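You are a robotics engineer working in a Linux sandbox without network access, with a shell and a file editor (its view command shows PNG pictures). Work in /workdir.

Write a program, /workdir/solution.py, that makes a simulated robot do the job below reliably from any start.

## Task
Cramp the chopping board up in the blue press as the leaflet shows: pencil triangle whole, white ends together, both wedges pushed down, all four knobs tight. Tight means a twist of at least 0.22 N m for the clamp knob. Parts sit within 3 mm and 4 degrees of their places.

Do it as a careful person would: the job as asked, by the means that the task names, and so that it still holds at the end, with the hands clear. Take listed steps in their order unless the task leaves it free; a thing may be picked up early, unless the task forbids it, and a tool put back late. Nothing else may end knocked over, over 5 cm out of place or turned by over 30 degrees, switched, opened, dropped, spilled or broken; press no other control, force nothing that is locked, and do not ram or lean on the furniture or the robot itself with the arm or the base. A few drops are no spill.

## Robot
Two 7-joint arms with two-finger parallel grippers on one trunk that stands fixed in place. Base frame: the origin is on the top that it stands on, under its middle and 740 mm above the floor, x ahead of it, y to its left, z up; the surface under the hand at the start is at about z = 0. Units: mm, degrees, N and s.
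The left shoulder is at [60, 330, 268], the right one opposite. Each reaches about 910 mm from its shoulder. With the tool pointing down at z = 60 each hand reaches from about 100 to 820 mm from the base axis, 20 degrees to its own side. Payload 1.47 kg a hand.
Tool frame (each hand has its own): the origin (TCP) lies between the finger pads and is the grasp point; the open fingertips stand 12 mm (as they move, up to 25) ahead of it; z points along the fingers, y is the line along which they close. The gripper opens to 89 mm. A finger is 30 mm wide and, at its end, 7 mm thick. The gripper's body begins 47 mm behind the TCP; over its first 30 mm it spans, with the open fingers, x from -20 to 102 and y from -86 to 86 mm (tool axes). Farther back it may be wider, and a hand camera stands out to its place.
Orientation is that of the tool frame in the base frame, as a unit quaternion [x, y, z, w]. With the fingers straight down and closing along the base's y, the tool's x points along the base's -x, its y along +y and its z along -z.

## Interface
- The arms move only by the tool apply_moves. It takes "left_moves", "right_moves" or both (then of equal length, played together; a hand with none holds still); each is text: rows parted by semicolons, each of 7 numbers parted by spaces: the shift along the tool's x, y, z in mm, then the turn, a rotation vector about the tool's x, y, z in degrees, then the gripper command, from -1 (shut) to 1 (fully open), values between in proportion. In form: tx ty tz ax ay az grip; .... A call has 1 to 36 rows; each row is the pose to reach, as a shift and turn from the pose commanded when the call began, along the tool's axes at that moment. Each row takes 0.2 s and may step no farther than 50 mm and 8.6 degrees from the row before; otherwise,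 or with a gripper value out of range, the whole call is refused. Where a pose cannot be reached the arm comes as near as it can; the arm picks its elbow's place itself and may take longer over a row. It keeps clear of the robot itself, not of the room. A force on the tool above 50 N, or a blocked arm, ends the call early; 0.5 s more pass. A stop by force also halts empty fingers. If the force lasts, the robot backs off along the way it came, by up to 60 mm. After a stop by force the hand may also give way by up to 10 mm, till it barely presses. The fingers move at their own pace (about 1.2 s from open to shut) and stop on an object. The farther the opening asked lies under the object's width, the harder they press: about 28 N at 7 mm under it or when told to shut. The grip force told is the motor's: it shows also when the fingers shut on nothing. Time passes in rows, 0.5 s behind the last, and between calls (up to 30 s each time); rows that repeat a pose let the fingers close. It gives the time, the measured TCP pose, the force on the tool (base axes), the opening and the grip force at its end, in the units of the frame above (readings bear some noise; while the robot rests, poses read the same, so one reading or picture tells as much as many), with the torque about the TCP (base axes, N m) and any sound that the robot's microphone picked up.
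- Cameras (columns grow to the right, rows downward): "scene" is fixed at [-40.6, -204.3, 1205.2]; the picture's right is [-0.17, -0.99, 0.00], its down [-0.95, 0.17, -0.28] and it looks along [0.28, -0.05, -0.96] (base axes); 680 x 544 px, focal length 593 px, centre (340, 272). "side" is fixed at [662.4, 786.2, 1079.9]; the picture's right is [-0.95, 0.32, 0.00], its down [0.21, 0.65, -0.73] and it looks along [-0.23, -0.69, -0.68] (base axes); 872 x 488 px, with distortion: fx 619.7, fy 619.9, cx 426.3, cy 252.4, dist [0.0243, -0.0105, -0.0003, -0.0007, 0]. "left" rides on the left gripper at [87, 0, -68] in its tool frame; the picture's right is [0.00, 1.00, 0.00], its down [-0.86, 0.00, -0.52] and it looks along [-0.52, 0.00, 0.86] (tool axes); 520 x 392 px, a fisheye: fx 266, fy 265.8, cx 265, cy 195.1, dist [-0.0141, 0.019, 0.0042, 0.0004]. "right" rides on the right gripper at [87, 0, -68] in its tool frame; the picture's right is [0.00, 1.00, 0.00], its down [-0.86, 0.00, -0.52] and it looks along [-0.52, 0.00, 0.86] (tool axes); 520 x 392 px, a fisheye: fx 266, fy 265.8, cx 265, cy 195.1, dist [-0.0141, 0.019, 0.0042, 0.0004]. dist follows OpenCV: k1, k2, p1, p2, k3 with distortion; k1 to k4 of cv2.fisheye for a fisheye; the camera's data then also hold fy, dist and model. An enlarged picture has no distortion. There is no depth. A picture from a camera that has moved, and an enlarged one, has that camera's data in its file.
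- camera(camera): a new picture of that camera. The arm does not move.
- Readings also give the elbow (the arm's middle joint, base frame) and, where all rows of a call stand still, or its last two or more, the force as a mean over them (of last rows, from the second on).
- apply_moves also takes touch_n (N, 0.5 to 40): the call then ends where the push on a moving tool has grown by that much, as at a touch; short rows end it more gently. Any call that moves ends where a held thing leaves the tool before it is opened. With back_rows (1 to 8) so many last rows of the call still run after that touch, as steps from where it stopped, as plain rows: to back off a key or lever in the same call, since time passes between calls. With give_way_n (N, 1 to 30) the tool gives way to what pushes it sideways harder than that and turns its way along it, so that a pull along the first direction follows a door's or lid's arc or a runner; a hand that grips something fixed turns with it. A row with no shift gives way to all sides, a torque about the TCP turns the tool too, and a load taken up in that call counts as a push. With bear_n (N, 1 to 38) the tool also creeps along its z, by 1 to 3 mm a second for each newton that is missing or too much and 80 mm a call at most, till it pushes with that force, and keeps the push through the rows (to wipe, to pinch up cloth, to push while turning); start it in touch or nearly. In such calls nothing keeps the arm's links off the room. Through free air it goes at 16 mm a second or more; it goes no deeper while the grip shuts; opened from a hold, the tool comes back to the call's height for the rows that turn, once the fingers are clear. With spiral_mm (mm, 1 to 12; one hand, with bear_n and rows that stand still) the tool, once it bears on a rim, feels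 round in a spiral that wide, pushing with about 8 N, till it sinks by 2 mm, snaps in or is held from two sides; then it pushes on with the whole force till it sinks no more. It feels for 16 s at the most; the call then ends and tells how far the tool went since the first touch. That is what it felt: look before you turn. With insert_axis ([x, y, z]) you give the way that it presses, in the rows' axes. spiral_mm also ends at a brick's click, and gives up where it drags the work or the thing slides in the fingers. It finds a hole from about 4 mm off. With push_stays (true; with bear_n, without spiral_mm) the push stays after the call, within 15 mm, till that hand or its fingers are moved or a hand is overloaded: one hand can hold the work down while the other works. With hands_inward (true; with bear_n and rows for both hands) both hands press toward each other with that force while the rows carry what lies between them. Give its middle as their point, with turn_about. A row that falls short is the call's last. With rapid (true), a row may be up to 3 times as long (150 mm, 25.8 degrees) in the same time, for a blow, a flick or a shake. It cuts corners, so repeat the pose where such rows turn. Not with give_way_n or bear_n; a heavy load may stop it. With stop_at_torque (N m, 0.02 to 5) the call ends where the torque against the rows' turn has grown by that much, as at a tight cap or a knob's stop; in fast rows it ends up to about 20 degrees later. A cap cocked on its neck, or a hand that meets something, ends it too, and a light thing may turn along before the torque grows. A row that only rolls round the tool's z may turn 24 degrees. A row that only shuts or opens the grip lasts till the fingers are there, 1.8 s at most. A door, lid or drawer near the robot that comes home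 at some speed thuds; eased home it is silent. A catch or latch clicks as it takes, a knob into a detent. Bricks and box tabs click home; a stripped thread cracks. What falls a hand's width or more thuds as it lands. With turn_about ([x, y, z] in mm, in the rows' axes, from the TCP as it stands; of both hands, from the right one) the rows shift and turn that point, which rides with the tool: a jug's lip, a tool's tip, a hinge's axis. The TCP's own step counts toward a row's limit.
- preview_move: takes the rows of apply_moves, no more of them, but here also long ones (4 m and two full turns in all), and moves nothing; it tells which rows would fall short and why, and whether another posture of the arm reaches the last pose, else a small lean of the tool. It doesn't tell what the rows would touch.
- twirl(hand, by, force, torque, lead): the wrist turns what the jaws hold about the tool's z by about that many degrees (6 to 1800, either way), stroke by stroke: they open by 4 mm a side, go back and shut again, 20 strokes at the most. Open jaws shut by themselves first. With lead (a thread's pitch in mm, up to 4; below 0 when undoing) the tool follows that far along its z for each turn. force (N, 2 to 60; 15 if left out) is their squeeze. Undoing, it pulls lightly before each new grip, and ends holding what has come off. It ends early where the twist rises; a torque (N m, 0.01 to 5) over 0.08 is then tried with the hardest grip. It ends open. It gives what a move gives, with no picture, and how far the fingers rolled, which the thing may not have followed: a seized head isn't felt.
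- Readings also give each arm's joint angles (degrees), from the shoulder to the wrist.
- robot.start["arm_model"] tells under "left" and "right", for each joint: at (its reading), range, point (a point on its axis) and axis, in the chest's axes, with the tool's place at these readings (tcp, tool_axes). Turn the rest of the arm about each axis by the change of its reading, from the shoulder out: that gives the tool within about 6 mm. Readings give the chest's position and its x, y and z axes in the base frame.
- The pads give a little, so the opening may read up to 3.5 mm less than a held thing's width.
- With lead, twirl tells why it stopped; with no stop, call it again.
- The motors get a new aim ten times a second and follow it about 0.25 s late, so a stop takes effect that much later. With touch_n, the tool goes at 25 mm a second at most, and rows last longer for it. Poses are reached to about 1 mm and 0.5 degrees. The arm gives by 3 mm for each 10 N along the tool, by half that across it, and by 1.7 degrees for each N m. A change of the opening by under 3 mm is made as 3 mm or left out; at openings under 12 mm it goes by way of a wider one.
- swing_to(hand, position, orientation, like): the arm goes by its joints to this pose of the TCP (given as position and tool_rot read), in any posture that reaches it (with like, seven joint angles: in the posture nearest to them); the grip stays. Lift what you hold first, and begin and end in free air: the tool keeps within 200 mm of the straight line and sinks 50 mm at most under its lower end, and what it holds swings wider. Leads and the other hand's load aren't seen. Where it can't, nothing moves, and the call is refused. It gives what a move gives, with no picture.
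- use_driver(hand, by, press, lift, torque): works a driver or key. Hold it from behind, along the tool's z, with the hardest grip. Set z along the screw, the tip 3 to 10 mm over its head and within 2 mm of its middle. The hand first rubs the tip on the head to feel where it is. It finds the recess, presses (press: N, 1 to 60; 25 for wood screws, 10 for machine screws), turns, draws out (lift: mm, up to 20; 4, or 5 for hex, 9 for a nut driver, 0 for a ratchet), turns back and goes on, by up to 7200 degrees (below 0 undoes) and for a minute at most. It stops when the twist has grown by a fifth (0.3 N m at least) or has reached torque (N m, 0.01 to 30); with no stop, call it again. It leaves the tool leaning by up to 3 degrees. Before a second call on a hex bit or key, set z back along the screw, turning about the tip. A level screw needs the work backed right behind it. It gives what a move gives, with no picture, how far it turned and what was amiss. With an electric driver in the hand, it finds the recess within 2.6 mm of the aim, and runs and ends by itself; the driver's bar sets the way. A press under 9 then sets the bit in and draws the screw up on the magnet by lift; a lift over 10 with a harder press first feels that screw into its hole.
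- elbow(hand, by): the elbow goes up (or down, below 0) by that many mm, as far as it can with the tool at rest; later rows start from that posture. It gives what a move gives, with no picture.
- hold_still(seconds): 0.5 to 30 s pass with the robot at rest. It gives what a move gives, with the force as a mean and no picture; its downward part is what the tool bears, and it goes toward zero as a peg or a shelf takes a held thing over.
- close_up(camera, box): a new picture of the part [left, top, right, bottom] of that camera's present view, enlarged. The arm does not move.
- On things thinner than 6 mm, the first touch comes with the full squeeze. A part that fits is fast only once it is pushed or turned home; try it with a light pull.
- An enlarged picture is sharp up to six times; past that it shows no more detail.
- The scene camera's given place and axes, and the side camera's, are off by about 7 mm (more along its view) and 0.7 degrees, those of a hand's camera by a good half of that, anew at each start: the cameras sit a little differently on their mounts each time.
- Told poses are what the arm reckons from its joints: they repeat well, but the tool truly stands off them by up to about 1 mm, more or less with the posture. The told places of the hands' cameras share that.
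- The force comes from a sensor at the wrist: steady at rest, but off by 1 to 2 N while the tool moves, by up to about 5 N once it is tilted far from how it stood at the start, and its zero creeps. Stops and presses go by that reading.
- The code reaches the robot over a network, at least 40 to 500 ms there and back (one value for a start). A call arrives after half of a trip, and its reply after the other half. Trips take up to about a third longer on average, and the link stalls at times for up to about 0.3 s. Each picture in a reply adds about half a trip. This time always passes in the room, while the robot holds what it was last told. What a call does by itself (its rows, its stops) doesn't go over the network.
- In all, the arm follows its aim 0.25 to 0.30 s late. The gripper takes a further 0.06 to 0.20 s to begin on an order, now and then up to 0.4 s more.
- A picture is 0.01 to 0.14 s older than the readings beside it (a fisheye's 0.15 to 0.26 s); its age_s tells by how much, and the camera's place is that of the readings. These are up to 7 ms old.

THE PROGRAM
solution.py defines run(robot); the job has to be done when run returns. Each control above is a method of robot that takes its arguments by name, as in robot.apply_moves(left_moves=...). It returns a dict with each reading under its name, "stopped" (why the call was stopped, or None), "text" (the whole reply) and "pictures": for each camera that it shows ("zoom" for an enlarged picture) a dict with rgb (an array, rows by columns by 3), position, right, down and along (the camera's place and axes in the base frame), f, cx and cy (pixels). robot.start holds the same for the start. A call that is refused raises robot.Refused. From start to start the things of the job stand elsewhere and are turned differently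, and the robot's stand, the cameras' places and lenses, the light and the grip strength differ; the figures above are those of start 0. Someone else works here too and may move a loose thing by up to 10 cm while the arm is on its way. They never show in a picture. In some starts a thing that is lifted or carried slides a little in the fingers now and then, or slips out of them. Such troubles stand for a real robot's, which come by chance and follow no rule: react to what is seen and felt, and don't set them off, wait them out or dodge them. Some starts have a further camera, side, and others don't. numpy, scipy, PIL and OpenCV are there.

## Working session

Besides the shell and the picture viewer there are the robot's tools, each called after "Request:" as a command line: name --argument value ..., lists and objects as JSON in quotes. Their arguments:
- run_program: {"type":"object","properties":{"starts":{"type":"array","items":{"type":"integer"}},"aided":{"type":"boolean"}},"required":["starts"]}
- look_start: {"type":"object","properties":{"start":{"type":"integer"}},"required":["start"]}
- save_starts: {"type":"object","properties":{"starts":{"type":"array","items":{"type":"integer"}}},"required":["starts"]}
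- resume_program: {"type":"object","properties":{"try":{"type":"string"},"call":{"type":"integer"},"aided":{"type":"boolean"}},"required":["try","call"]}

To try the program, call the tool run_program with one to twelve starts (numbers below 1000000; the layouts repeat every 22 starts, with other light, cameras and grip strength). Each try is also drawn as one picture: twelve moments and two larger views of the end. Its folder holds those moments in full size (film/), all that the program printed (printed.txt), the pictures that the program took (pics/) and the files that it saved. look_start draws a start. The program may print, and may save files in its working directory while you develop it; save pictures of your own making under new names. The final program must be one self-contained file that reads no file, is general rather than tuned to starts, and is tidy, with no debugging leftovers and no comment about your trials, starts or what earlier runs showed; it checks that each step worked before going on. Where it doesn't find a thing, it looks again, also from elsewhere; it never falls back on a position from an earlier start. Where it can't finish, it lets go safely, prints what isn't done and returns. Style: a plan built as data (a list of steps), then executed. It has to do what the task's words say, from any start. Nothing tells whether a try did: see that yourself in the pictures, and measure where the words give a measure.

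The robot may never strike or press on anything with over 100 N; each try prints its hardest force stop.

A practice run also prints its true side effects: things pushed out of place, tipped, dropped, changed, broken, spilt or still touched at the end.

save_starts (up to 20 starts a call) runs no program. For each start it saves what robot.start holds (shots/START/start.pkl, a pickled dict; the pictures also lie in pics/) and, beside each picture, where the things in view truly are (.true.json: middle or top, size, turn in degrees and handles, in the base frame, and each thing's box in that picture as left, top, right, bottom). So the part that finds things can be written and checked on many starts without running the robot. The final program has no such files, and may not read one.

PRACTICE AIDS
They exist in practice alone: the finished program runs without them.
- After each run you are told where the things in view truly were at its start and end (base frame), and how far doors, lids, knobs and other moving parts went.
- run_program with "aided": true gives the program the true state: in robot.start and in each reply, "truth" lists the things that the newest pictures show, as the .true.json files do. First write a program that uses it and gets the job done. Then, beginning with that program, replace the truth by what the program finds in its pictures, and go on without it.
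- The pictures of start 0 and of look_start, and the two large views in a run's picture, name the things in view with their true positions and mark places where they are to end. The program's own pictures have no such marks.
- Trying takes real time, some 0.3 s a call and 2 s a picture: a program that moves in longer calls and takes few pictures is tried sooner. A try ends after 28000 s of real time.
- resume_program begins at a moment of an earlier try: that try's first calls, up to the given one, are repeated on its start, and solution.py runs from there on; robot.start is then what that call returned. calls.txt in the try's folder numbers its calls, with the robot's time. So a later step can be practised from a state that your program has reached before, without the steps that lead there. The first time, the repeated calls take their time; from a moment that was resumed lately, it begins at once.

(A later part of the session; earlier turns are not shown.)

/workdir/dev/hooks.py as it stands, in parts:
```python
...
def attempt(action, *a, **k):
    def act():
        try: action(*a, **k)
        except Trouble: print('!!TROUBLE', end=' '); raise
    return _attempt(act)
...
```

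```bash
cd /workdir; for d in runs/032_start*; do echo == $d; grep -E '!!|^END|^Not done' $d/printed.txt | grep -v 'was spilt' | sed -E 's/ press .*//; s/!!TROUBLE/T/; s/ y-?[0-9.]+ t[0-9.]+\)/)/' | cut -c1-80 | uniq -c | sed -E 's/^ +1 //' | tr '\n' ';'; echo; done
```

```text
== runs/032_start0
!!SPILL strip (310.6,-181.4,108.9);!!SPILL stave 2 (271.7,-146.7,110.3);T the stave 5 slipped out of the fingers;!!SPILL wedge (430.4,-347.8,193.6);!!SPILL wedge (465.8,-33.9,133.2);!!SPILL knob (507.9,-295.4,204.7);T the knob can't be taken hold of;!!SPILL knob (407.4,-571.8,112.8);!!SPILL knob (189.9,-443.7,121.9);      7 T the knob is not to be found;Not done: start a knob on its stud; run the knob down; seat a bar's knobs evenly;END calls 1734 pics 389 t4007.1 real4079;
== runs/032_start1
!!SPILL strip (368.2,-192.7,108.7);T the fingers did not close on the stave 6 as they should;!!SPILL wedge (479.0,-284.2,132.6);!!SPILL knob (502.2,-484.9,106.9);!!SPILL knob (450.9,-474.1,117.1);END calls 1028 pics 109 t2396.8 real2765;
== runs/032_start14
!!SPILL stave 6 (370.3,-155.7,145.2);!!SPILL wedge (425.9,-260.2,192.1);!!SPILL wedge (405.6,-265.9,131.6);!!SPILL bar (390.0,-221.1,126.0);!!SPILL bar (388.8,-0.4,146.1);T the fingers did not close on the knob as they should;!!SPILL knob (280.1,-398.1,143.2);END calls 1079 pics 127 t2533.2 real2894;
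== runs/032_start17
!!SPILL strip (398.9,-182.4,108.6);!!SPILL strip (334.6,-387.5,108.3);!!SPILL bar (459.9,-514.1,147.2);!!SPILL knob (513.0,-286.0,110.9);T the fingers did not close on the knob as they should;!!SPILL knob (524.3,-416.3,107.8);T the fingers did not close on the knob as they should;END calls 1048 pics 122 t2248.2 real2656;
== runs/032_start2
T the strip slipped out of the fingers;!!SPILL wedge (423.9,-339.7,103.3);!!SPILL wedge (450.9,-13.3,132.4);!!SPILL bar (463.0,-384.1,148.4);!!SPILL knob (512.3,-285.1,111.8);!!SPILL knob (413.1,-632.7,112.9);!!SPILL knob (564.2,-147.8,145.0);      7 T the right arm fell short of its aim;Not done: start a knob on its stud; run the knob down; seat a bar's knobs evenly;END calls 974 pics 127 t2109.1 real2198;
== runs/032_start3
T the fingers did not close on the stave 5 as they should;T the stave 5 slipped out of the fingers;T the stave 6 slipped out of the fingers;!!SPILL strip (446.0,-251.6,103.9);T the strip slipped out of the fingers;T the right arm fell short of its aim;!!SPILL wedge (578.6,-195.4,193.4);T the wedge slipped out of the fingers;!!SPILL wedge (415.3,-191.4,133.2);T the wedge slipped out of the fingers;!!SPILL bar (394.9,2.0,147.2);T the knob slipped out of the fingers;!!SPILL knob (402.3,-467.1,116.3);      7 T the knob is not to be found;Not done: start a knob on its stud; run the knob down; start a knob on its stud;;END calls 1267 pics 273 t2837.8 real2810;
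== runs/032_start6
!!SPILL strip (314.2,-153.1,108.3);!!SPILL stave 2 (295.5,-121.5,110.4);T a finger met something beside the stave 4;!!SPILL stave 4 (286.8,-36.6,109.6);!!SPILL stave 5 (376.2,-419.6,109.1);!!SPILL wedge (417.8,-310.1,100.7);!!SPILL wedge (428.1,-306.9,193.7);!!SPILL bar (435.3,-365.1,147.1);!!SPILL bar (381.6,51.4,145.9);!!SPILL knob (480.1,-521.6,109.5);!!SPILL knob (529.5,-527.3,108.8);      7 T the knob is out of reach;Not done: start a knob on its stud; run the knob down; start a knob on its stud;;END calls 993 pics 175 t2193.1 real2213;
== runs/032_start9
!!SPILL stave 3 (324.6,-351.9,108.9);!!SPILL strip (314.8,-397.2,66.8);!!SPILL wedge (436.2,193.1,132.7);!!SPILL knob (547.5,-431.7,108.6);!!SPILL knob (417.4,-450.2,118.8);T the fingers did not close on the knob as they should;!!SPILL knob (458.4,-339.5,205.3);END calls 1188 pics 151 t2594.3 real2953;
```

```bash
cd /workdir; for s in 6 9; do echo == $s; n=$([ $s = 6 ] && echo 5 || echo 4); awk "/===== $n /,/===== $((n+1)) /" runs/032_start$s/printed.txt | grep -E '!!|find_fallen|TRUTH|pick_up|set_down|inspect|drag|locate|look\(' | sed -E 's/\[\] \[\[[^ ]* //; s/-> None //; s/ +look\(right\) ->//' | cut -c1-170; done; python3 - <<'P'
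import glob,os
from PIL import Image
ims=[]
for s in (6,9):
    f=sorted(glob.glob(f'/workdir/runs/032_start{s}/film/*'))
    print(f[-3:])
    ims.append(Image.open(f'/workdir/runs/032_start{s}/film.png').crop((0,600,1280,1000)))
m=Image.new('RGB',(1280,800));m.paste(ims[0],(0,0));m.paste(ims[1],(0,400));m.save('/workdir/v/m.png')
P
```

```text
== 6
#196  pic40
#196   locate(right stave 4(240.0,128.0,10.0 y2.5 t0.0) 2.53) -> True stave 4(239.7,128.5,10.0 y2.5 t0.0)
#196 t453 >> pick_up(right stave 4(239.7,128.5,10.0 y2.5 t0.0) G[5.9 (259.7,129.4,30.5 y2.5 t0.0) o66])
!!TROUBLE a finger met something beside the stave 4
#203  pic41
#206  pic42
#208  pic43
#208   find_fallen(stave 4None -> [[0.97,(149.3,107.7,10.0 y2.4 t0.0)],[0.96,(149.3,107.7,10.0 y2.4 t0.0)],[0.89,(149.4,107.9,10.7 y2.4 t1.0)],[0.89,(149.4,107.9,10.7 y2.
     TRUTH [([151.0, 108.0, 10.0], -88.0, 0), ([326.0, 55.0, 10.0], -86.0, 0)]
#210  pic44
#212  pic45
#214  pic46
#214   find_fallen(stave 4None -> [[0.97,(149.5,107.8,10.0 y2.4 t0.0)],[0.97,(149.5,107.8,10.0 y2.4 t0.0)],[0.92,(149.4,107.7,10.6 y2.4 t0.3)],[0.91,(149.4,107.8,10.6 y2.
     TRUTH [([151.0, 108.0, 10.0], -88.0, 0), ([326.0, 55.0, 10.0], -86.0, 0)]
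#216  pic47
#216   locate(right stave 4(149.5,107.8,10.0 y2.4 t0.0) 2.43) -> True stave 4(149.2,107.6,10.0 y2.4 t0.0)
#216 t494 >> pick_up(right stave 4(149.2,107.6,10.0 y2.4 t0.0) G[5.9 (169.2,108.4,30.5 y2.4 t0.0) o66])
!!SPILL stave 4 (286.8,-36.6,109.6 y1.5 t0.2) press (-27.4,233.8,109.6 y1.4 t0.2)
!!TROUBLE the stave 4 was spilt
#226  pic48
#229  pic49
#233  pic50
#233   find_fallen(stave 4None -> [[0.97,(252.1,-37.5,10.0 y-172.2 t0.0)],[0.97,(252.1,-37.5,10.0 y7.8 t0.0)],[0.91,(252.2,-37.6,10.1 y-172.2 t0.8)],[0.91,(252.2,-37.6,10
     TRUTH [([253.0, -37.0, 10.0], 98.0, 180), ([326.0, 55.0, 10.0], -86.0, 0)]
#235  pic51
#238  pic52
#242  pic53
#242   find_fallen(stave 4None -> [[0.98,(252.2,-37.4,10.0 y-172.2 t0.0)],[0.97,(252.2,-37.4,10.0 y7.8 t0.0)],[0.92,(252.2,-37.5,9.9 y-172.2 t0.5)],[0.92,(252.2,-37.5,9.9
     TRUTH [([253.0, -37.0, 10.0], 98.0, 180), ([326.0, 55.0, 10.0], -86.0, 0)]
#245  pic54
#245   locate(right stave 4(252.2,-37.4,10.0 y-172.2 t0.0) -172.16) -> True stave 4(252.5,-37.2,10.0 y-172.2 t0.0)
#245 t572 >> pick_up(right stave 4(252.5,-37.2,10.0 y-172.2 t0.0) G[1.3 (331.3,-26.4,29.3 y7.8 t35.0) o58])
#252 t592 >> set_down(right (375.0,-550.0,110.0 y45.0 t90.0))
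#260  pic55
#260   locate(right stave 4(375.0,-550.0,110.0 y45.0 t90.0) 45.00) -> True stave 4(374.2,-549.9,110.0 y45.1 t90.0)
#260 t613 >> pick_up(right stave 4(374.2,-549.9,110.0 y45.1 t90.0) G[3.7 (387.5,-536.6,128.8 y45.1 t45.0) o66])
#265 t626 >> set_down(right (250.0,-575.0,10.0 y0.0 t0.0))
#273  pic56
#273   locate(right stave 4(250.0,-575.0,10.0 y0.0 t0.0) 0.00) -> True stave 4(249.8,-575.8,10.0 y0.2 t0.0)
#273 t646 >> pick_up(right stave 4(249.8,-575.8,10.0 y0.2 t0.0) G[5.9 (269.8,-575.8,30.5 y0.2 t0.0) o66])
#281  pic57
#296  pic58
#296   inspect(stave 4(314.6,-281.7,40.0 y0.1 t0.0) (0.0,-13.0,40.0 y0.0 t0.0)) [0.8 0.1 0.  0. ] sup 0.98 0.98 0.43 0.98 0.87 0.87 0.98
== 9
#122  pic25
#122   locate(right stave 3(278.0,-505.6,10.0 y-10.9 t0.0) -10.86) -> True stave 3(278.7,-505.5,10.0 y-10.9 t0.0)
#122 t289 >> pick_up(right stave 3(278.7,-505.5,10.0 y-10.9 t0.0) G[5.6 (318.0,-513.1,31.4 y-10.9 t0.0) o50])
!!SPILL stave 3 (324.6,-351.9,108.9 y-4.0 t0.1) press (10.1,-80.8,108.9 y-4.0 t0.1)
!!TROUBLE the stave 3 was spilt
#133  pic26
#136  pic27
#138  pic28
#138   find_fallen(stave 3None -> [[0.97,(307.7,-350.3,40.0 y4.8 t0.0)],[0.97,(307.7,-350.3,40.0 y-175.2 t0.0)],[0.97,(307.7,-350.3,40.0 y-175.2 t0.0)],[0.97,(307.7,-350.
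     TRUTH [([309.0, -350.0, 40.0], 95.0, 180), ([316.0, -200.0, 40.0], -90.0, 0)]
#140  pic29
#143  pic30
#146  pic31
#146   find_fallen(stave 3None -> [[0.92,(307.7,-350.5,40.0 y-175.2 t0.0)],[0.92,(307.7,-350.5,40.0 y-175.2 t0.0)],[0.92,(307.7,-350.5,40.0 y4.8 t0.0)],[0.92,(307.7,-350.
     TRUTH [([309.0, -350.0, 40.0], 95.0, 180), ([316.0, -200.0, 40.0], -90.0, 0)]
#149  pic32
#149   locate(right stave 3(307.7,-350.5,40.0 y-175.2 t0.0) -175.25) -> True stave 3(308.0,-350.2,40.0 y-175.3 t0.0)
#149 t346 >> pick_up(right stave 3(308.0,-350.2,40.0 y-175.3 t0.0) G[2.7 (362.3,-345.7,61.5 y4.7 t45.0) o58])
#154 t359 >> set_down(right (375.0,-550.0,110.0 y45.0 t90.0))
#161  pic33
#161   locate(right stave 3(375.0,-550.0,110.0 y45.0 t90.0) 45.00) -> True stave 3(375.2,-550.8,110.0 y44.9 t90.0)
#161 t376 >> pick_up(right stave 3(375.2,-550.8,110.0 y44.9 t90.0) G[3.7 (388.9,-537.1,129.4 y44.9 t45.0) o58])
#166 t389 >> set_down(right (200.0,-550.0,10.0 y180.0 t0.0))
#173  pic34
#173   locate(right stave 3(200.0,-550.0,10.0 y180.0 t0.0) 180.00) -> True stave 3(200.0,-551.6,10.0 y179.8 t0.0)
#173 t409 >> pick_up(right stave 3(200.0,-551.6,10.0 y179.8 t0.0) G[5.8 (180.0,-551.5,31.4 y179.8 t0.0) o58])
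#181  pic35
#197  pic36
#197   inspect(stave 3(314.5,-240.5,40.0 y0.0 t0.0) (0.0,29.0,40.0 y0.0 t0.0)) [ 0.4 -0.4  0.   0. ] sup 0.98 0.98 0.56 0.98 0.90 0.90 0.98
['/workdir/runs/032_start6/film/09_1504s.png', '/workdir/runs/032_start6/film/10_1854s.png', '/workdir/runs/032_start6/film/11_2193s.png']
['/workdir/runs/032_start9/film/09_1731s.png', '/workdir/runs/032_start9/film/10_2146s.png', '/workdir/runs/032_start9/film/11_2594s.png']
```

```bash
cd /workdir; sed -n '/^def likeness/,/^def by_holes/p' src/b_see.py; sed -n '/^def by_holes/,$p' src/b_see.py | tail -n +22
```

```text
def likeness(kind, shape, at, views, blockers=()):
    """From -1 to 1: how much more the shape's place looks like that kind than its surroundings do."""
    scores, weights, top_only = [], [], kind in ("stave", "bar") and abs(at[2, 0]) < 0.7
    points, normals = moved(at, shape.skin), shape.skin_normals @ at[:3, :3].T
    inner = moved(at, shape.skin * (1 - 5 / shape.size))
    for view in views:
        eye = view.at[:3, 3]
        facing = (unit(eye - points) * normals).sum(1).clip(0) * (normals[:, 2] > (0.5 if top_only else -1))
        weight = facing * view.shows(inner)
        for blocker in blockers:
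            weight = weight * ~blocker.shape.hides(moved(inv(blocker.at), points), moved(inv(blocker.at), eye))
        if weight.sum() > 0.25 * facing.sum():
            body = view.cover(shape, at)
            ring = cv2.dilate(body, np.ones((11, 11), np.uint8)) > cv2.dilate(body, np.ones((3, 3), np.uint8))
            colour = view.colour(kind)
            around = np.average(colour[ring], weights=view.free[ring] + 1e-6) if ring.any() else 0
            scores.append(np.average(view.sample(colour, inner), weights=weight) - around)
            weights.append(weight.sum() / norm(eye - at[:3, 3]) ** 2)
    return np.average(scores, weights=weights) if scores else None


CELL = 2.5


def plan_view(kind, views, area, height, blockers=()):
    """The kind's colour as seen from straight above, on a level at that height, and how well each cell is seen."""
    x, y = np.meshgrid(np.arange(*area[0], CELL), np.arange(*area[1], CELL), indexing="ij")
    points = np.stack([x, y, np.full(x.shape, height)], -1)
    total, count = np.zeros(x.shape, np.float32), np.zeros(x.shape, np.float32)
    for view in views:
        eye, pixels = view.at[:3, 3], view.pixels(points)
        weight = view.read(view.free, pixels) * ((eye[2] - height) / norm(points - eye, axis=-1)) ** 8
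        for blocker in blockers:
            weight *= ~blocker.shape.hides(moved(inv(blocker.at), points.reshape(-1, 3)),
                                           moved(inv(blocker.at), eye)).reshape(x.shape)
        total += weight * view.read(view.colour(kind), pixels)
        count += weight
    return total / (count + 0.003)


def spot(image, area, patches, yaws, most, apart):
    """The best places of a pattern in a plan view, as (score, x, y, yaw).

    The pattern is a list of patches (x range, y range, weight); a patch counts with its mean.
    """
    reach = int(max(np.hypot(np.abs(xs).max(), np.abs(ys).max()) for xs, ys, _ in patches) / CELL) + 2
    i, j = np.mgrid[-reach:reach + 1, -reach:reach + 1] * CELL
    scores = []
    for yaw in np.radians(yaws):
        x, y = i * np.cos(yaw) + j * np.sin(yaw), j * np.cos(yaw) - i * np.sin(yaw)
        pattern = np.zeros(x.shape, np.float32)
        for xs, ys, weight in patches:
            inside = np.prod([ramp(v - low, -2, 2) * ramp(high - v, -2, 2) for v, (low, high) in ((x, xs), (y, ys))], axis=0)
            pattern += weight * inside / inside.sum()
        scores.append(cv2.filter2D(image, -1, pattern, borderType=cv2.BORDER_CONSTANT))
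    best, yaw_index = np.max(scores, axis=0), np.argmax(scores, axis=0)
    i, j = np.indices(best.shape) * CELL
    found = []
    for _ in range(most):
        peak = np.unravel_index(best.argmax(), best.shape)
        yaw = yaws[yaw_index[peak]]
        found.append((best[peak], area[0][0] + i[peak], area[1][0] + j[peak], yaw))
        c, s, di, dj = np.cos(np.radians(yaw)), np.sin(np.radians(yaw)), i - i[peak], j - j[peak]
        best = np.where((np.abs(di * c + dj * s) < apart[0]) & (np.abs(dj * c - di * s) < apart[1]), -9, best)
    return found


def rectangle(length, width):
    """The pattern of a rectangle that stands out from what is around it."""
    a, b = length / 2, width / 2
    ends = min(0.25, 0.1 + 0.15 * width / length)
    return [((-a, a), (-b, b), 1.0),
            ((-a, a), (b + 2, b + 10), ends - 0.5), ((-a, a), (-b - 10, -b - 2), ends - 0.5),
            ((a + 2, a + 10), (-b, b), -ends), ((-a - 10, -a - 2), (-b, b), -ends)]


def settle(shape, at, views, spans=(5, 3, 2, 1.5), blockers=(), free=False):
    """Refines a pose by its edges: on its level, or freely. Returns the pose and the fit."""
    def placing(values, _):
        shift, turn = (values[:3], values[3:]) if free else ((*values[:2], 0), (0, 0, values[2]))
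        return pose(at[:3, 3] + shift, turn) @ pose(-at[:3, 3]) @ at
    turn = 300 / max(shape.radius, 20)
    fit = align(shape, views, placing, (10, 10, 10, turn, turn, turn) if free else (10, 10, turn), spans, blockers)
    return placing(fit.values, None), fit


def by_holes(at, views):


def pencil_match(at, views):
    """How well the marks on a stave's top agree with each stave of the board, as it lies and turned end for end."""
    x, y = np.meshgrid(np.arange(-80, 80.1, 1.5), np.arange(-12, 12.1, 1.5), indexing="ij")
    points = moved(at, np.stack([x, y, np.full(x.shape, 10.0)], -1))
    ends = [moved(at, [(side * along, across, 10) for along in (102, 104, 106) for across in (-8, 0, 8)]) for side in (-1, 1)]
    total, count, whiteness = np.zeros(x.shape), np.full(x.shape, 1e-20), np.zeros((2, 2))
    for view in (view for view in views if unit(view.at[:3, 3] - at[:3, 3]) @ at[:3, 2] > 0.2):
        weight = norm(view.at[:3, 3] - at[:3, 3]) ** -6
        light, shown = np.float32(np.log(view.sample(view.smooth, points).mean(-1) + 4)), view.shows(points)
        paper = cv2.blur(cv2.dilate(light * shown, np.ones((9, 9), np.uint8)), (5, 5))
        total += weight * shown * (paper - light).clip(0, 1)
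        count += weight * shown
        for k, end in enumerate(ends):
            if view.shows(end).all():
                whiteness[k] += weight * np.array([-view.sample(view.tint, end).sum(-1).mean() + view.eye.tint.sum(), 1])
    shown = count > 1e-19
    dark = (total / count)[shown]
    white = ramp(whiteness[:, 0] / (whiteness[:, 1] + 1e-25), 0.1, 0.3) - 0.5 * (whiteness[:, 1] > 0)
    scores = np.zeros((len(STAVES), 2))
    for (k, place), (way, sign) in itertools.product(enumerate(STAVE_PLACES), enumerate((1, -1))):
        spots, nearest = np.stack([sign * x, sign * y + place], -1)[shown], np.inf
        for a, b in zip(PENCIL_TRIANGLE, np.roll(PENCIL_TRIANGLE, 1, axis=0)):
            share = ((spots - a) @ (b - a) / ((b - a) @ (b - a))).clip(0, 1)
            nearest = np.minimum(nearest, norm(spots - a - share[:, None] * (b - a), axis=1))
        line = np.exp(-0.5 * (nearest / 2.5) ** 2)
        if len(dark) > 50:
            scores[k, way] = unit(dark - dark.mean()) @ unit(line - line.mean()) + 0.2 * sign * (white[0] - white[1])
    return scores


def calibrate(eye, views, press, blockers=()):
    """Finds how the camera sits on its mount from views of the press; returns the press's pose and the fit."""
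    def mount_of(values):
        return pose(values[3:6], values[6:])

    def press_of(values):
        return flat(press[0, 3] + values[0], press[1, 3] + values[1], 0, yaw_of(press) + values[2])

    def placing(values, view):
        return view.at @ inv(view.told @ mount_of(values)) @ press_of(values)
    fit = align(PRESS, views, placing, (10, 10, 2, 4, 4, 6, 0.5, 0.5, 0.5), (7, 5, 4, 3, 2, 1.5, 1.5), blockers)
    eye.mount, eye.calibrated = mount_of(fit.values), True
    return press_of(fit.values), fit
```

```bash
cd /workdir; kn(){ echo "== $1"; tac runs/032_start$1/printed.txt | sed '/!!SPILL knob/q' | tac | grep -E "$3" | sed -E 's/\[\] \[\[[^ ]* //; s/-> None //; s/ +look\(right\) ->//; s/ m\[[^]]*\]//' | cut -c1-175 | head -$2; }; kn 2 34 '!!|find_fallen|TRUTH|pick_up|set_down|drag|locate|spare|travel|loosen|rearr|unwind|swing' ; kn 6 22 '!!|find_fallen|TRUTH|pick_up|set_down|drag|locate|spare|loosen|rearr'; kn 3 14 '!!|find_fallen|TRUTH|search|pick_up|set_down|drag|locate|spare|loosen|rearr'
```

```text
== 2
!!SPILL knob (564.2,-147.8,145.0 y68.4 t0.3) press (248.5,122.5,145.0 y68.4 t0.3)
!!TROUBLE the knob was spilt
#923   travel(right (590.7,-147.8,226.3 y0.0 t20.0)) err[ 0.   0.8 -0.1] q[ 36.   6. -15. 117.  -9.  39.  26.]
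#925   travel(right (463.2,-74.2,226.3 y0.0 t20.0)) err[0.7 0.2 0.5] q[ 43.  -8.  -6. 132. -19.  42.  49.]
#927   travel(right (463.2,-221.4,226.3 y0.0 t20.0)) err[-0.1  0.5 -0.7] q[ 38. -24. -20. 145. -22.  40.  33.]
#928   find_fallen(knobNone -> [[0.62,(498.7,-80.1,13.0 y119.0 t0.0)],[0.62,(499.3,-80.7,15.7 y-131.8 t0.6)],[0.61,(498.7,-80.1,13.0 y-149.4 t0.0)],[0.61,(498.8,-80.0,13.0 y45
     TRUTH [([498.0, -80.0, 15.0], 143.0, 180), ([390.0, -98.0, 88.0], 119.0, 0)]
#929   travel(right (482.7,-6.5,91.3 y0.0 t20.0)) err[-0.9 -0.2  0.4] q[ 51.  16. -11. 127. -24.  24.  61.]
#932   travel(right (472.2,-80.1,91.3 y180.0 t20.0)) err[ 0.4  0.1 -0.4] q[  15.   26.   14.  105.    4.   68. -154.]
#935   travel(right (482.7,-153.8,91.3 y0.0 t20.0)) err[-1.1 -0.1 -0.2] q[ 20.   3.   2. 145. -30.  15.  50.]
#936   find_fallen(knobNone -> [[0.61,(499.1,-80.6,15.8 y32.6 t0.6)],[0.61,(499.0,-80.6,15.9 y-148.1 t0.6)],[0.60,(499.0,-80.6,15.8 y124.6 t0.7)],[0.60,(499.0,-80.6,15.8 y-99.
     TRUTH [([498.0, -80.0, 15.0], 143.0, 180), ([390.0, -98.0, 88.0], 119.0, 0)]
#936 t1983 >> rearrange(knob(499.1,-80.6,15.8 y32.6 t0.6) {})
#936 t1983 >> spare_place(right knob(499.1,-80.6,15.8 y32.6 t0.6) (0.0,0.0,15.3 y-0.0 t0.3) (0.0,0.0,13.0 y0.0 t0.0) 2 {})
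#936   spare_place(right knob(499.1,-80.6,15.8 y32.6 t0.6) (0.0,0.0,15.3 y-0.0 t0.3) (0.0,0.0,13.0 y0.0 t0.0) 2 {}) -> (375.0,25.0,13.0 y45.0 t0.0) 
#937   travel(right (530.6,-129.9,136.3 y122.6 t20.0)) err[0.4 0.2 0.3] q[  11.   18.    5.  110.   20.   60. -118.]
#938   locate(right knob(499.1,-80.6,15.8 y32.6 t0.6) 32.65) -> True knob(498.9,-80.3,15.8 y32.6 t0.6)
#938 t2001 >> spare_place(right knob(498.9,-80.3,15.8 y32.6 t0.6) (0.0,0.0,15.3 y-0.0 t0.3) (0.0,0.0,13.0 y0.0 t0.0) 2 {})
#938   spare_place(right knob(498.9,-80.3,15.8 y32.6 t0.6) (0.0,0.0,15.3 y-0.0 t0.3) (0.0,0.0,13.0 y0.0 t0.0) 2 {}) -> (375.0,25.0,13.0 y45.0 t0.0) 
#938 t2001 >> pick_up(right knob(498.9,-80.3,15.8 y32.6 t0.6) G[4.1 (498.8,-80.2,31.1 y-125.8 t0.5) o54])
#940   travel(right (498.7,-80.1,53.1 y-125.8 t0.5)) err[ 0.3  0.1 -0.7] q[ 50.  23. -21. 121.  12.  38. 147.]
#944 t2024 >> set_down(right (375.0,25.0,13.0 y45.0 t0.0))
#946   travel(right (375.1,25.1,50.0 y45.0 t0.3)) err[-0.  -0.9 -0.7] q[ 49.  17.  -1. 128.   0.  35.   3.]
#949 t2039 >> rearrange(knob(375.0,25.0,13.0 y45.0 t0.0) {})
#949 t2039 >> spare_place(right knob(375.0,25.0,13.0 y45.0 t0.0) (-2.7,-0.0,21.0 y-0.0 t55.0) (0.0,0.0,17.0 y0.0 t90.0) 1 {})
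#949   spare_place(right knob(375.0,25.0,13.0 y45.0 t0.0) (-2.7,-0.0,21.0 y-0.0 t55.0) (0.0,0.0,17.0 y0.0 t90.0) 1 {}) -> (375.0,75.0,17.0 y-45.0 t90.0) 
#950   travel(right (333.6,-16.4,136.3 y45.0 t20.0)) err[ 0.3 -0.3 -0.4] q[ 48. -12.   1. 154.  -3.  18.   7.]
#951   locate(right knob(375.0,25.0,13.0 y45.0 t0.0) 45.00) -> True knob(377.1,25.3,13.0 y45.0 t0.0)
#951 t2046 >> spare_place(right knob(377.1,25.3,13.0 y45.0 t0.0) (-2.7,-0.0,21.0 y0.0 t55.0) (0.0,0.0,17.0 y0.0 t90.0) 1 {})
#951   spare_place(right knob(377.1,25.3,13.0 y45.0 t0.0) (-2.7,-0.0,21.0 y0.0 t55.0) (0.0,0.0,17.0 y0.0 t90.0) 1 {}) -> (375.0,75.0,17.0 y-45.0 t90.0) 
#951 t2046 >> pick_up(right knob(377.1,25.3,13.0 y45.0 t0.0) G[0.6 (373.0,40.5,27.3 y-75.0 t55.0) o54])
#953   travel(right (368.4,57.9,39.9 y-75.0 t55.0)) err[ 0.4  0.3 -0.2] q[ 65.  56.   2.  74. -32.  99. 152.]
#957 t2063 >> set_down(right (375.0,75.0,17.0 y-45.0 t90.0))
!!TROUBLE the right arm fell short of its aim
== 6
!!SPILL knob (529.5,-527.3,108.8 y9.5 t0.2) press (214.6,-257.3,108.8 y9.4 t0.2)
!!TROUBLE the knob was spilt
#966   find_fallen(knobNone -> [[0.74,(674.6,-436.5,16.0 y-85.6 t59.1)],[0.73,(674.6,-436.3,16.4 y-74.8 t58.0)],[0.73,(674.6,-436.3,15.9 y-83.9 t58.9)],[0.72,(674.5,-436.2,16.
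     TRUTH [([675.0, -436.0, 15.0], 156.0, 60), ([303.0, -641.0, 18.0], -169.0, 90)]
#972   find_fallen(knobNone -> [[0.76,(674.4,-436.2,16.0 y-16.9 t58.9)],[0.75,(674.5,-436.2,16.0 y-20.2 t58.6)],[0.74,(674.4,-435.9,15.6 y33.8 t59.1)],[0.74,(674.6,-436.2,15.7
     TRUTH [([675.0, -436.0, 15.0], 156.0, 60), ([303.0, -641.0, 18.0], -169.0, 90)]
#972 t2164 >> rearrange(knob(674.4,-436.2,16.0 y-16.9 t58.9) {})
#974   locate(right knob(674.4,-436.2,16.0 y-16.9 t58.9) -16.92) -> True knob(674.8,-436.4,16.0 y-16.5 t58.9)
#974 t2170 >> loosen(knob(674.8,-436.4,16.0 y-16.5 t58.9))
#974 t2170 >> drag(right knob(674.8,-436.4,16.0 y-16.5 t58.9) [-14.2 -48.    0. ])
!!TROUBLE the knob is out of reach
#975 t2171 >> rearrange(knob(674.8,-436.4,16.0 y-16.5 t58.9) {})
#977   locate(right knob(674.8,-436.4,16.0 y-16.5 t58.9) -16.46) -> True knob(674.7,-436.5,16.0 y-15.5 t58.9)
#977 t2173 >> loosen(knob(674.7,-436.5,16.0 y-15.5 t58.9))
#977 t2173 >> drag(right knob(674.7,-436.5,16.0 y-15.5 t58.9) [-13.4 -48.2   0. ])
!!TROUBLE the knob is out of reach
#978 t2174 >> rearrange(knob(674.7,-436.5,16.0 y-15.5 t58.9) {})
#980   locate(right knob(674.7,-436.5,16.0 y-15.5 t58.9) -15.50) -> True knob(674.6,-436.7,16.0 y-15.0 t58.9)
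#980 t2176 >> loosen(knob(674.6,-436.7,16.0 y-15.0 t58.9))
#980 t2176 >> drag(right knob(674.6,-436.7,16.0 y-15.0 t58.9) [-12.9 -48.3   0. ])
!!TROUBLE the knob is out of reach
#981 t2177 >> rearrange(knob(674.6,-436.7,16.0 y-15.0 t58.9) {})
== 3
!!SPILL knob (402.3,-467.1,116.3 y83.9 t0.4) press (86.7,-198.0,116.3 y83.9 t0.4)
!!TROUBLE the knob was spilt
#935 t2098 >> search(knobNone)
#935 t2098 >> search_near(knobNone [ 402.3 -467.1  116.3])
#941   find_fallen(knobNone -> [[0.15,(581.1,-461.7,60.2 y-95.4 t90.0)],[0.12,(575.5,-474.1,60.4 y84.9 t90.0)],[0.10,(420.2,-427.5,39.3 y-24.5 t79.2)],[0.10,(420.0,-427.6,39.3
     TRUTH [([418.0, -829.0, 15.0], -118.0, 0), ([390.0, -98.0, 88.0], 165.0, 0)]
#941   search_near(knobNone [ 402.3 -467.1  116.3]) -> False 
#966   find_fallen(knobNone -> [[0.28,(283.8,408.8,15.3 y-132.1 t64.0)],[0.27,(283.7,408.9,15.3 y-131.8 t64.0)],[0.25,(281.2,414.0,9.6 y-67.6 t80.4)],[0.24,(281.3,414.0,9.6 y-
     TRUTH [([555.0, 153.0, 15.0], -13.0, 0), ([390.0, -98.0, 88.0], 165.0, 0)]
#966 t2159 >> search_near(knobNone [283.8 408.8  15.3])
#978   find_fallen(knobNone -> [[0.14,(317.3,493.6,15.3 y89.1 t64.0)],[0.13,(317.2,493.6,15.3 y89.0 t64.0)],[0.09,(308.7,492.0,16.7 y178.7 t71.2)],[0.08,(311.5,492.2,17.1 y-17
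     TRUTH [([555.0, 153.0, 15.0], -13.0, 0), ([390.0, -98.0, 88.0], 165.0, 0)]
#978   search_near(knobNone [283.8 408.8  15.3]) -> False 
#978 t2192 >> search_near(knobNone [402.8 409.6  15.3])
```

```bash
cd /workdir; cat src/b_see2.py; sed -n 80,135p src/b_see.py
```

```text
# ---------------------------------------------------------------- finding a part that has fallen

RESTS = {"stave": [np.eye(4), turned(x=90)], "strip": [np.eye(4), turned(x=90)], "bar": [np.eye(4), turned(x=90)],
         "wedge": [np.eye(4), turned(y=90 - WEDGE_SLOPE), turned(x=90), FLIPPED],
         "knob": [np.eye(4), turned(y=90), turned(y=64), FLIPPED]}


def relief(things, area):
    """How high the things stand on each cell of the area; their walls are set back a little."""
    x, y = np.meshgrid(np.arange(*area[0], CELL), np.arange(*area[1], CELL), indexing="ij")
    heights = np.zeros(x.shape, np.float32)
    for thing in things:
        near = np.hypot(x - thing.at[0, 3], y - thing.at[1, 3]) < thing.shape.radius
        feet = moved(inv(thing.at), np.stack([x[near], y[near], 0 * x[near]], -1))
        for normals, offsets in thing.shape.planes:
            rate = normals @ thing.at[2, :3]
            share = (offsets - 2 - feet @ normals.T) / np.where(np.abs(rate) < 1e-6, 1e-6, rate)
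            top, bottom = share[:, rate > -1e-6].min(1), share[:, rate <= -1e-6].max(1)
            heights[near] = np.maximum(heights[near], np.where(top > bottom, top + 2, 0))
    return heights


class Clues:
    """The edges and colours in a view that the known things do not account for."""

    def __init__(self, view, kind, things):
        self.view, lines, bodies = view, *np.zeros((2, *view.light.shape), np.uint8)
        for thing in things:
            middles, directions, *_ = outline(thing.shape, view, thing.at, [other for other in things if other is not thing])
            for ends in zip(*(view.pixels(moved(thing.at, middles + k * directions)) for k in (-4, 4))):
                cv2.line(lines, *np.int32(np.round(ends)).tolist(), 1, 3)
            if thing.kind == kind:
                bodies |= view.cover(thing.shape, thing.at)
        self.colour = view.colour(kind) * (1 - 0.5 * np.float32(bodies))
        slopes = [cv2.Sobel(view.smooth, -1, *order, scale=0.2) / (norm(view.smooth, axis=2, keepdims=True) + 20)
                  for order in ((1, 0), (0, 1))]
        across = np.array([norm(slopes[1] * np.cos(angle) - slopes[0] * np.sin(angle), axis=2)
                           for angle in np.arange(8) * np.pi / 8])
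        self.edges = np.float32(ramp(across - 1.5 * np.roll(across, 4, axis=0), 0.01, 0.12) * (1 - 0.65 * lines))

    def rate(self, shape, turns, middles, blur):
        """Sums of edge evidence and of colour evidence, each with its weight, for many poses of the shape."""
        view = self.view
        to_camera = np.float32(inv(view.at))
        turns, middles = to_camera[:3, :3] @ turns, middles @ to_camera[:3, :3].T + to_camera[:3, 3]

        def placed(points):
            return np.float32(points) @ turns.transpose(0, 2, 1) + middles[:, None]

        def cells(pixels):
            columns, rows = np.moveaxis(np.int32(pixels + 0.5), -1, 0)
            return rows.clip(0, view.free.shape[0] - 1), columns.clip(0, view.free.shape[1] - 1)
        spots, directions, normal_a, normal_b, lengths = shape.edge_spots
        eyes = -np.einsum("nij,ni->nj", turns, middles)
        facing_a, facing_b = (eyes @ normal.T > (normal * spots).sum(1) for normal in (normal_a, normal_b))
        weights = lengths * ((facing_a != facing_b) + 0.4 * (facing_a & facing_b & ((normal_a * normal_b).sum(1) < 0.6)))
        pixels = view.lens(placed(spots))
        along = view.lens(placed(spots + directions)) - pixels
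        bins = np.int32(np.arctan2(along[..., 1], along[..., 0]) * 8 / np.pi + 8.5) % 8
        width = 2 * int(blur) + 1
        edges = np.array([cv2.GaussianBlur(cv2.dilate(image, np.ones((width, width), np.uint8)), (0, 0), blur)
                          for image in self.edges])
        edge, inner = cells(pixels), cells(view.lens(placed(spots * (1 - 7 / shape.size))))
        shown, free = weights * view.free[edge], view.free[inner]
        return np.array([(shown * edges[(bins, *edge)]).sum(1), np.maximum(shown.sum(1), 0.4 * weights.sum(1)),
                         (free * self.colour[inner]).sum(1), free.sum(1) + 1])


def hunt(part, views, area, things):
    """Likely poses of a part that may lie anyhow on the bench or on the things, by breeding guesses.

    A guess holds a rest, x, y, yaw and two angles of lean. Returns the best poses, each with whether it leans.
    """
    shape, chance, corner = part.shape, np.random.default_rng(1), np.array(area)[:, 0]
    heights, clues = relief(things, area), [Clues(view, part.kind, things) for view in views]
    rests, body = np.array(RESTS[part.kind])[:, :3, :3], shape.points[::len(shape.points) // 150 + 1]
    body = np.float32(np.vstack([body, shape.corners]))

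    def placed(guesses):
        turns = Rotation.from_euler("xyz", guesses[:, [5, 4, 3]], degrees=True).as_matrix() @ rests[np.int32(guesses[:, 0])]
        points = body @ np.float32(turns).transpose(0, 2, 1)
        cells = np.int32((points[..., :2] + np.float32(guesses[:, None, 1:3] - corner)) / CELL + 0.5)
        ground = heights[cells[..., 0].clip(0, heights.shape[0] - 1), cells[..., 1].clip(0, heights.shape[1] - 1)]
        return np.float32(turns), np.float32(np.c_[guesses[:, 1:3], (ground - points[..., 2]).max(1)])

    def rated(guesses, blur):
        turns, middles = placed(guesses)
        edge, edge_weight, colour, colour_weight = sum(clue.rate(shape, turns, middles, blur) for clue in clues)
        return edge / edge_weight * (0.15 + colour / colour_weight) * np.where(guesses[:, 4:].any(1), 0.93, 1)

    def fittest(guesses, scores, count):
        guesses = guesses[np.argsort(-scores)]
        niches = np.c_[guesses[:, 0], guesses[:, 1:3] / (0.3 * shape.radius + 10), guesses[:, 3] % 360 / 45,
                       guesses[:, 4:].any(1)]
        return guesses[np.sort(np.unique(np.floor(niches), axis=0, return_index=True)[1])[:count]]
    ground = np.stack([*(np.indices(heights.shape) * CELL + corner[:, None, None]), heights + 18], -1).reshape(-1, 3)
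    sights = np.array([clue.view.sample(clue.view.free, ground) for clue in clues])
    odds = ((sights * [clue.view.sample(clue.colour, ground) for clue in clues]).sum(0) / (sights.sum(0) + 0.3)) ** 4 + 1e-4
    count, lean = 12000, np.array([min(25, 900 / shape.radius), 25])
    guesses = np.c_[chance.integers(len(rests), size=count), ground[chance.choice(len(odds), count, p=odds / odds.sum()), :2],
                    chance.uniform(0, 360, count), chance.normal(0, lean, (count, 2)) * (chance.random((count, 2)) < 0.4)]
    for parents, blur in ((300, 4), (200, 3), (100, 2.5), (60, 2), (40, 1.5), (30, 1), (20, 1), (12, 0.7), (12, 0.7)):
        best = fittest(guesses, rated(guesses, blur), parents)
        young = np.repeat(best, 3000 // parents, axis=0)
        steps = chance.normal(size=young.shape) * (chance.random(young.shape) < 0.6) * blur
        steps *= (0, max(1.5, shape.radius / 15), 1.5, 150 / shape.radius, *(lean / 8))
        steps[:, 1:3] = Rotation.from_euler("z", young[:, 3:4], degrees=True).apply(np.c_[steps[:, 1:3], steps[:, 0]])[:, :2]
        young += steps
        young[chance.random(len(young)) < 0.25, 4:] = 0
        changed = chance.random(len(young)) < 0.1
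        young[changed, 0] = chance.integers(len(rests), size=changed.sum())
        guesses = np.vstack([best, young])
    best = fittest(guesses, rated(guesses, 0.7), 12)
    return [(np.block([[turn, middle[:, None]], [np.eye(4)[3:]]]), guess[4:].any()) for guess, turn, middle in zip(best, *placed(best))]


        mask = np.zeros(self.light.shape, np.uint8)
        slices = [shape.skin[np.abs(shape.skin[:, 0] - x) < 30] for x in np.arange(-180, 181, 45)]
        for piece in shape.prisms if len(shape.prisms) > 1 else slices:
            if piece.size:
                cv2.fillConvexPoly(mask, cv2.convexHull(np.int32(self.pixels(moved(at, piece.reshape(-1, 3))) + 0.5)), 1)
        return mask

    def colour(self, kind):
        """For each pixel, from 0 to 1, how much it looks like that kind of thing."""
        if not self.colours:
            red, yellow = np.moveaxis(self.tint - self.eye.tint.astype(np.float32), 2, 0)
            bench = np.float32((np.hypot(red, yellow) < 0.07) & (self.free > 0))
            weight = bench
            for _ in range(3):
                total, count = (cv2.resize(cv2.GaussianBlur(cv2.resize(image, None, fx=0.125, fy=0.125,
                                                                       interpolation=cv2.INTER_AREA), (0, 0), 5),
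                                           self.light.shape[::-1]) for image in (self.light * weight, weight))
                usual = np.percentile(self.light[bench > 0] if bench.any() else self.light, 40)
                light = self.light - (total + 0.01 * usual) / (count + 0.01)
                weight = np.float32(bench * (np.abs(light + 0.1) < 0.25))
            grey = ramp(np.hypot(red + 0.25, yellow + 0.18), 0.14, 0.07)
            brass = ramp(yellow - np.abs(red), 0.25, 0.4)
            self.colours = {
                "press": ramp(-red, 0.22, 0.33) * ramp(-yellow, 0.08, 0.2) * (1 - 0.7 * grey),
                "leaflet": ramp(np.hypot(red + 0.23, yellow + 0.1), 0.2, 0.13) * ramp(light, 0.15, 0.35),
                "rack": ramp(light, -0.15, -0.45),
                "strip": ramp(-red, 0.22, 0.4) * ramp(yellow, -0.12, 0.0),
                "wedge": ramp(red, 0.25, 0.42),
                "bar": ramp(red + 0.6 * yellow, 0.06, 0.14) * ramp(red, 0.36, 0.26) * ramp(red, 0, 0.06)
                       * ramp(light, 0.35, 0.2),
                "knob": np.maximum(grey * ramp(light, 0.3, 0.1), brass),
                "brass": brass,
                "stave": ramp(light, 0.15, 0.33) * ramp(np.abs(red + 0.05), 0.33, 0.26),
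            }
        return np.float32(self.colours[kind])


def outline(shape, view, at, blockers):
    """Short pieces of the shape's edges that the view shows.

    Returns their middles and directions in the shape's frame, their weights, which side should be
    the brighter one, and the share of the outline that lies in the picture.
    """
    to_camera = inv(view.at) @ at
    eye = inv(to_camera)[:3, 3]
    first, last, normal_a, normal_b = shape.edges.transpose(1, 0, 2)
    sight = unit(eye - (first + last) / 2)
    facing_a, facing_b = (normal_a * sight).sum(1), (normal_b * sight).sum(1)
    crease = (facing_a > 0) & (facing_b > 0) & ((normal_a * normal_b).sum(1) < 0.6)
    used = np.flatnonzero(crease | ((facing_a > 0) != (facing_b > 0)))
    lengths = norm(view.lens(moved(to_camera, first[used])) - view.lens(moved(to_camera, last[used])), axis=1)
    counts = np.clip(np.round(lengths / 7), 1, 60).astype(int)
    edge = np.repeat(used, counts)
    share = np.concatenate([(np.arange(count) + 0.5) / count for count in counts])[:, None]
    middles, directions = first[edge] + share * (last - first)[edge], unit(last - first)[edge]
    up_a, up_b = normal_a[edge] @ at[2, :3], normal_b[edge] @ at[2, :3]
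```

```bash
cd /workdir && ls && wc -l src/*.py dev/*.py && cat build.sh
```

```text
build.sh
dev
log.sh
mont.py
pics
resume.sh
runs
shots
solution.py
src
start0
truth.json
v
   270 src/a_geo.py
   360 src/b_see.py
   116 src/b_see2.py
   165 src/c_bench.py
   283 src/d_arm.py
   743 src/e_job.py
    17 dev/_p.py
     8 dev/_q.py
     4 dev/_resume.py
    18 dev/_truth.py
     6 dev/_w.py
     1 dev/_x.py
    44 dev/cam.py
    29 dev/col.py
    22 dev/e1.py
    30 dev/e2.py
    33 dev/e3.py
    16 dev/e4.py
    79 dev/e5.py
    75 dev/e6.py
    82 dev/e7.py
   106 dev/fitpress.py
     7 dev/fp2.py
   107 dev/hooks.py
    54 dev/off.py
    55 dev/spill.py
     6 dev/sub.py
    11 dev/t1.py
    37 dev/t10.py
    13 dev/t11.py
    12 dev/t12.py
    13 dev/t13.py
    15 dev/t2.py
    33 dev/t3.py
     6 dev/t4.py
    17 dev/t5.py
    21 dev/t6.py
    11 dev/t7.py
    14 dev/t8.py
    17 dev/t9.py
    70 dev/t_plan.py
    81 dev/x_base.py
  3107 total
#!/bin/bash
cd /workdir
cat src/*.py > solution.py
[ "$1" = final ] || cat dev/hooks.py >> solution.py
for f in "${@:2}"; do cat $f >> solution.py; done
python3 -c "import solution" && wc -l solution.py
```

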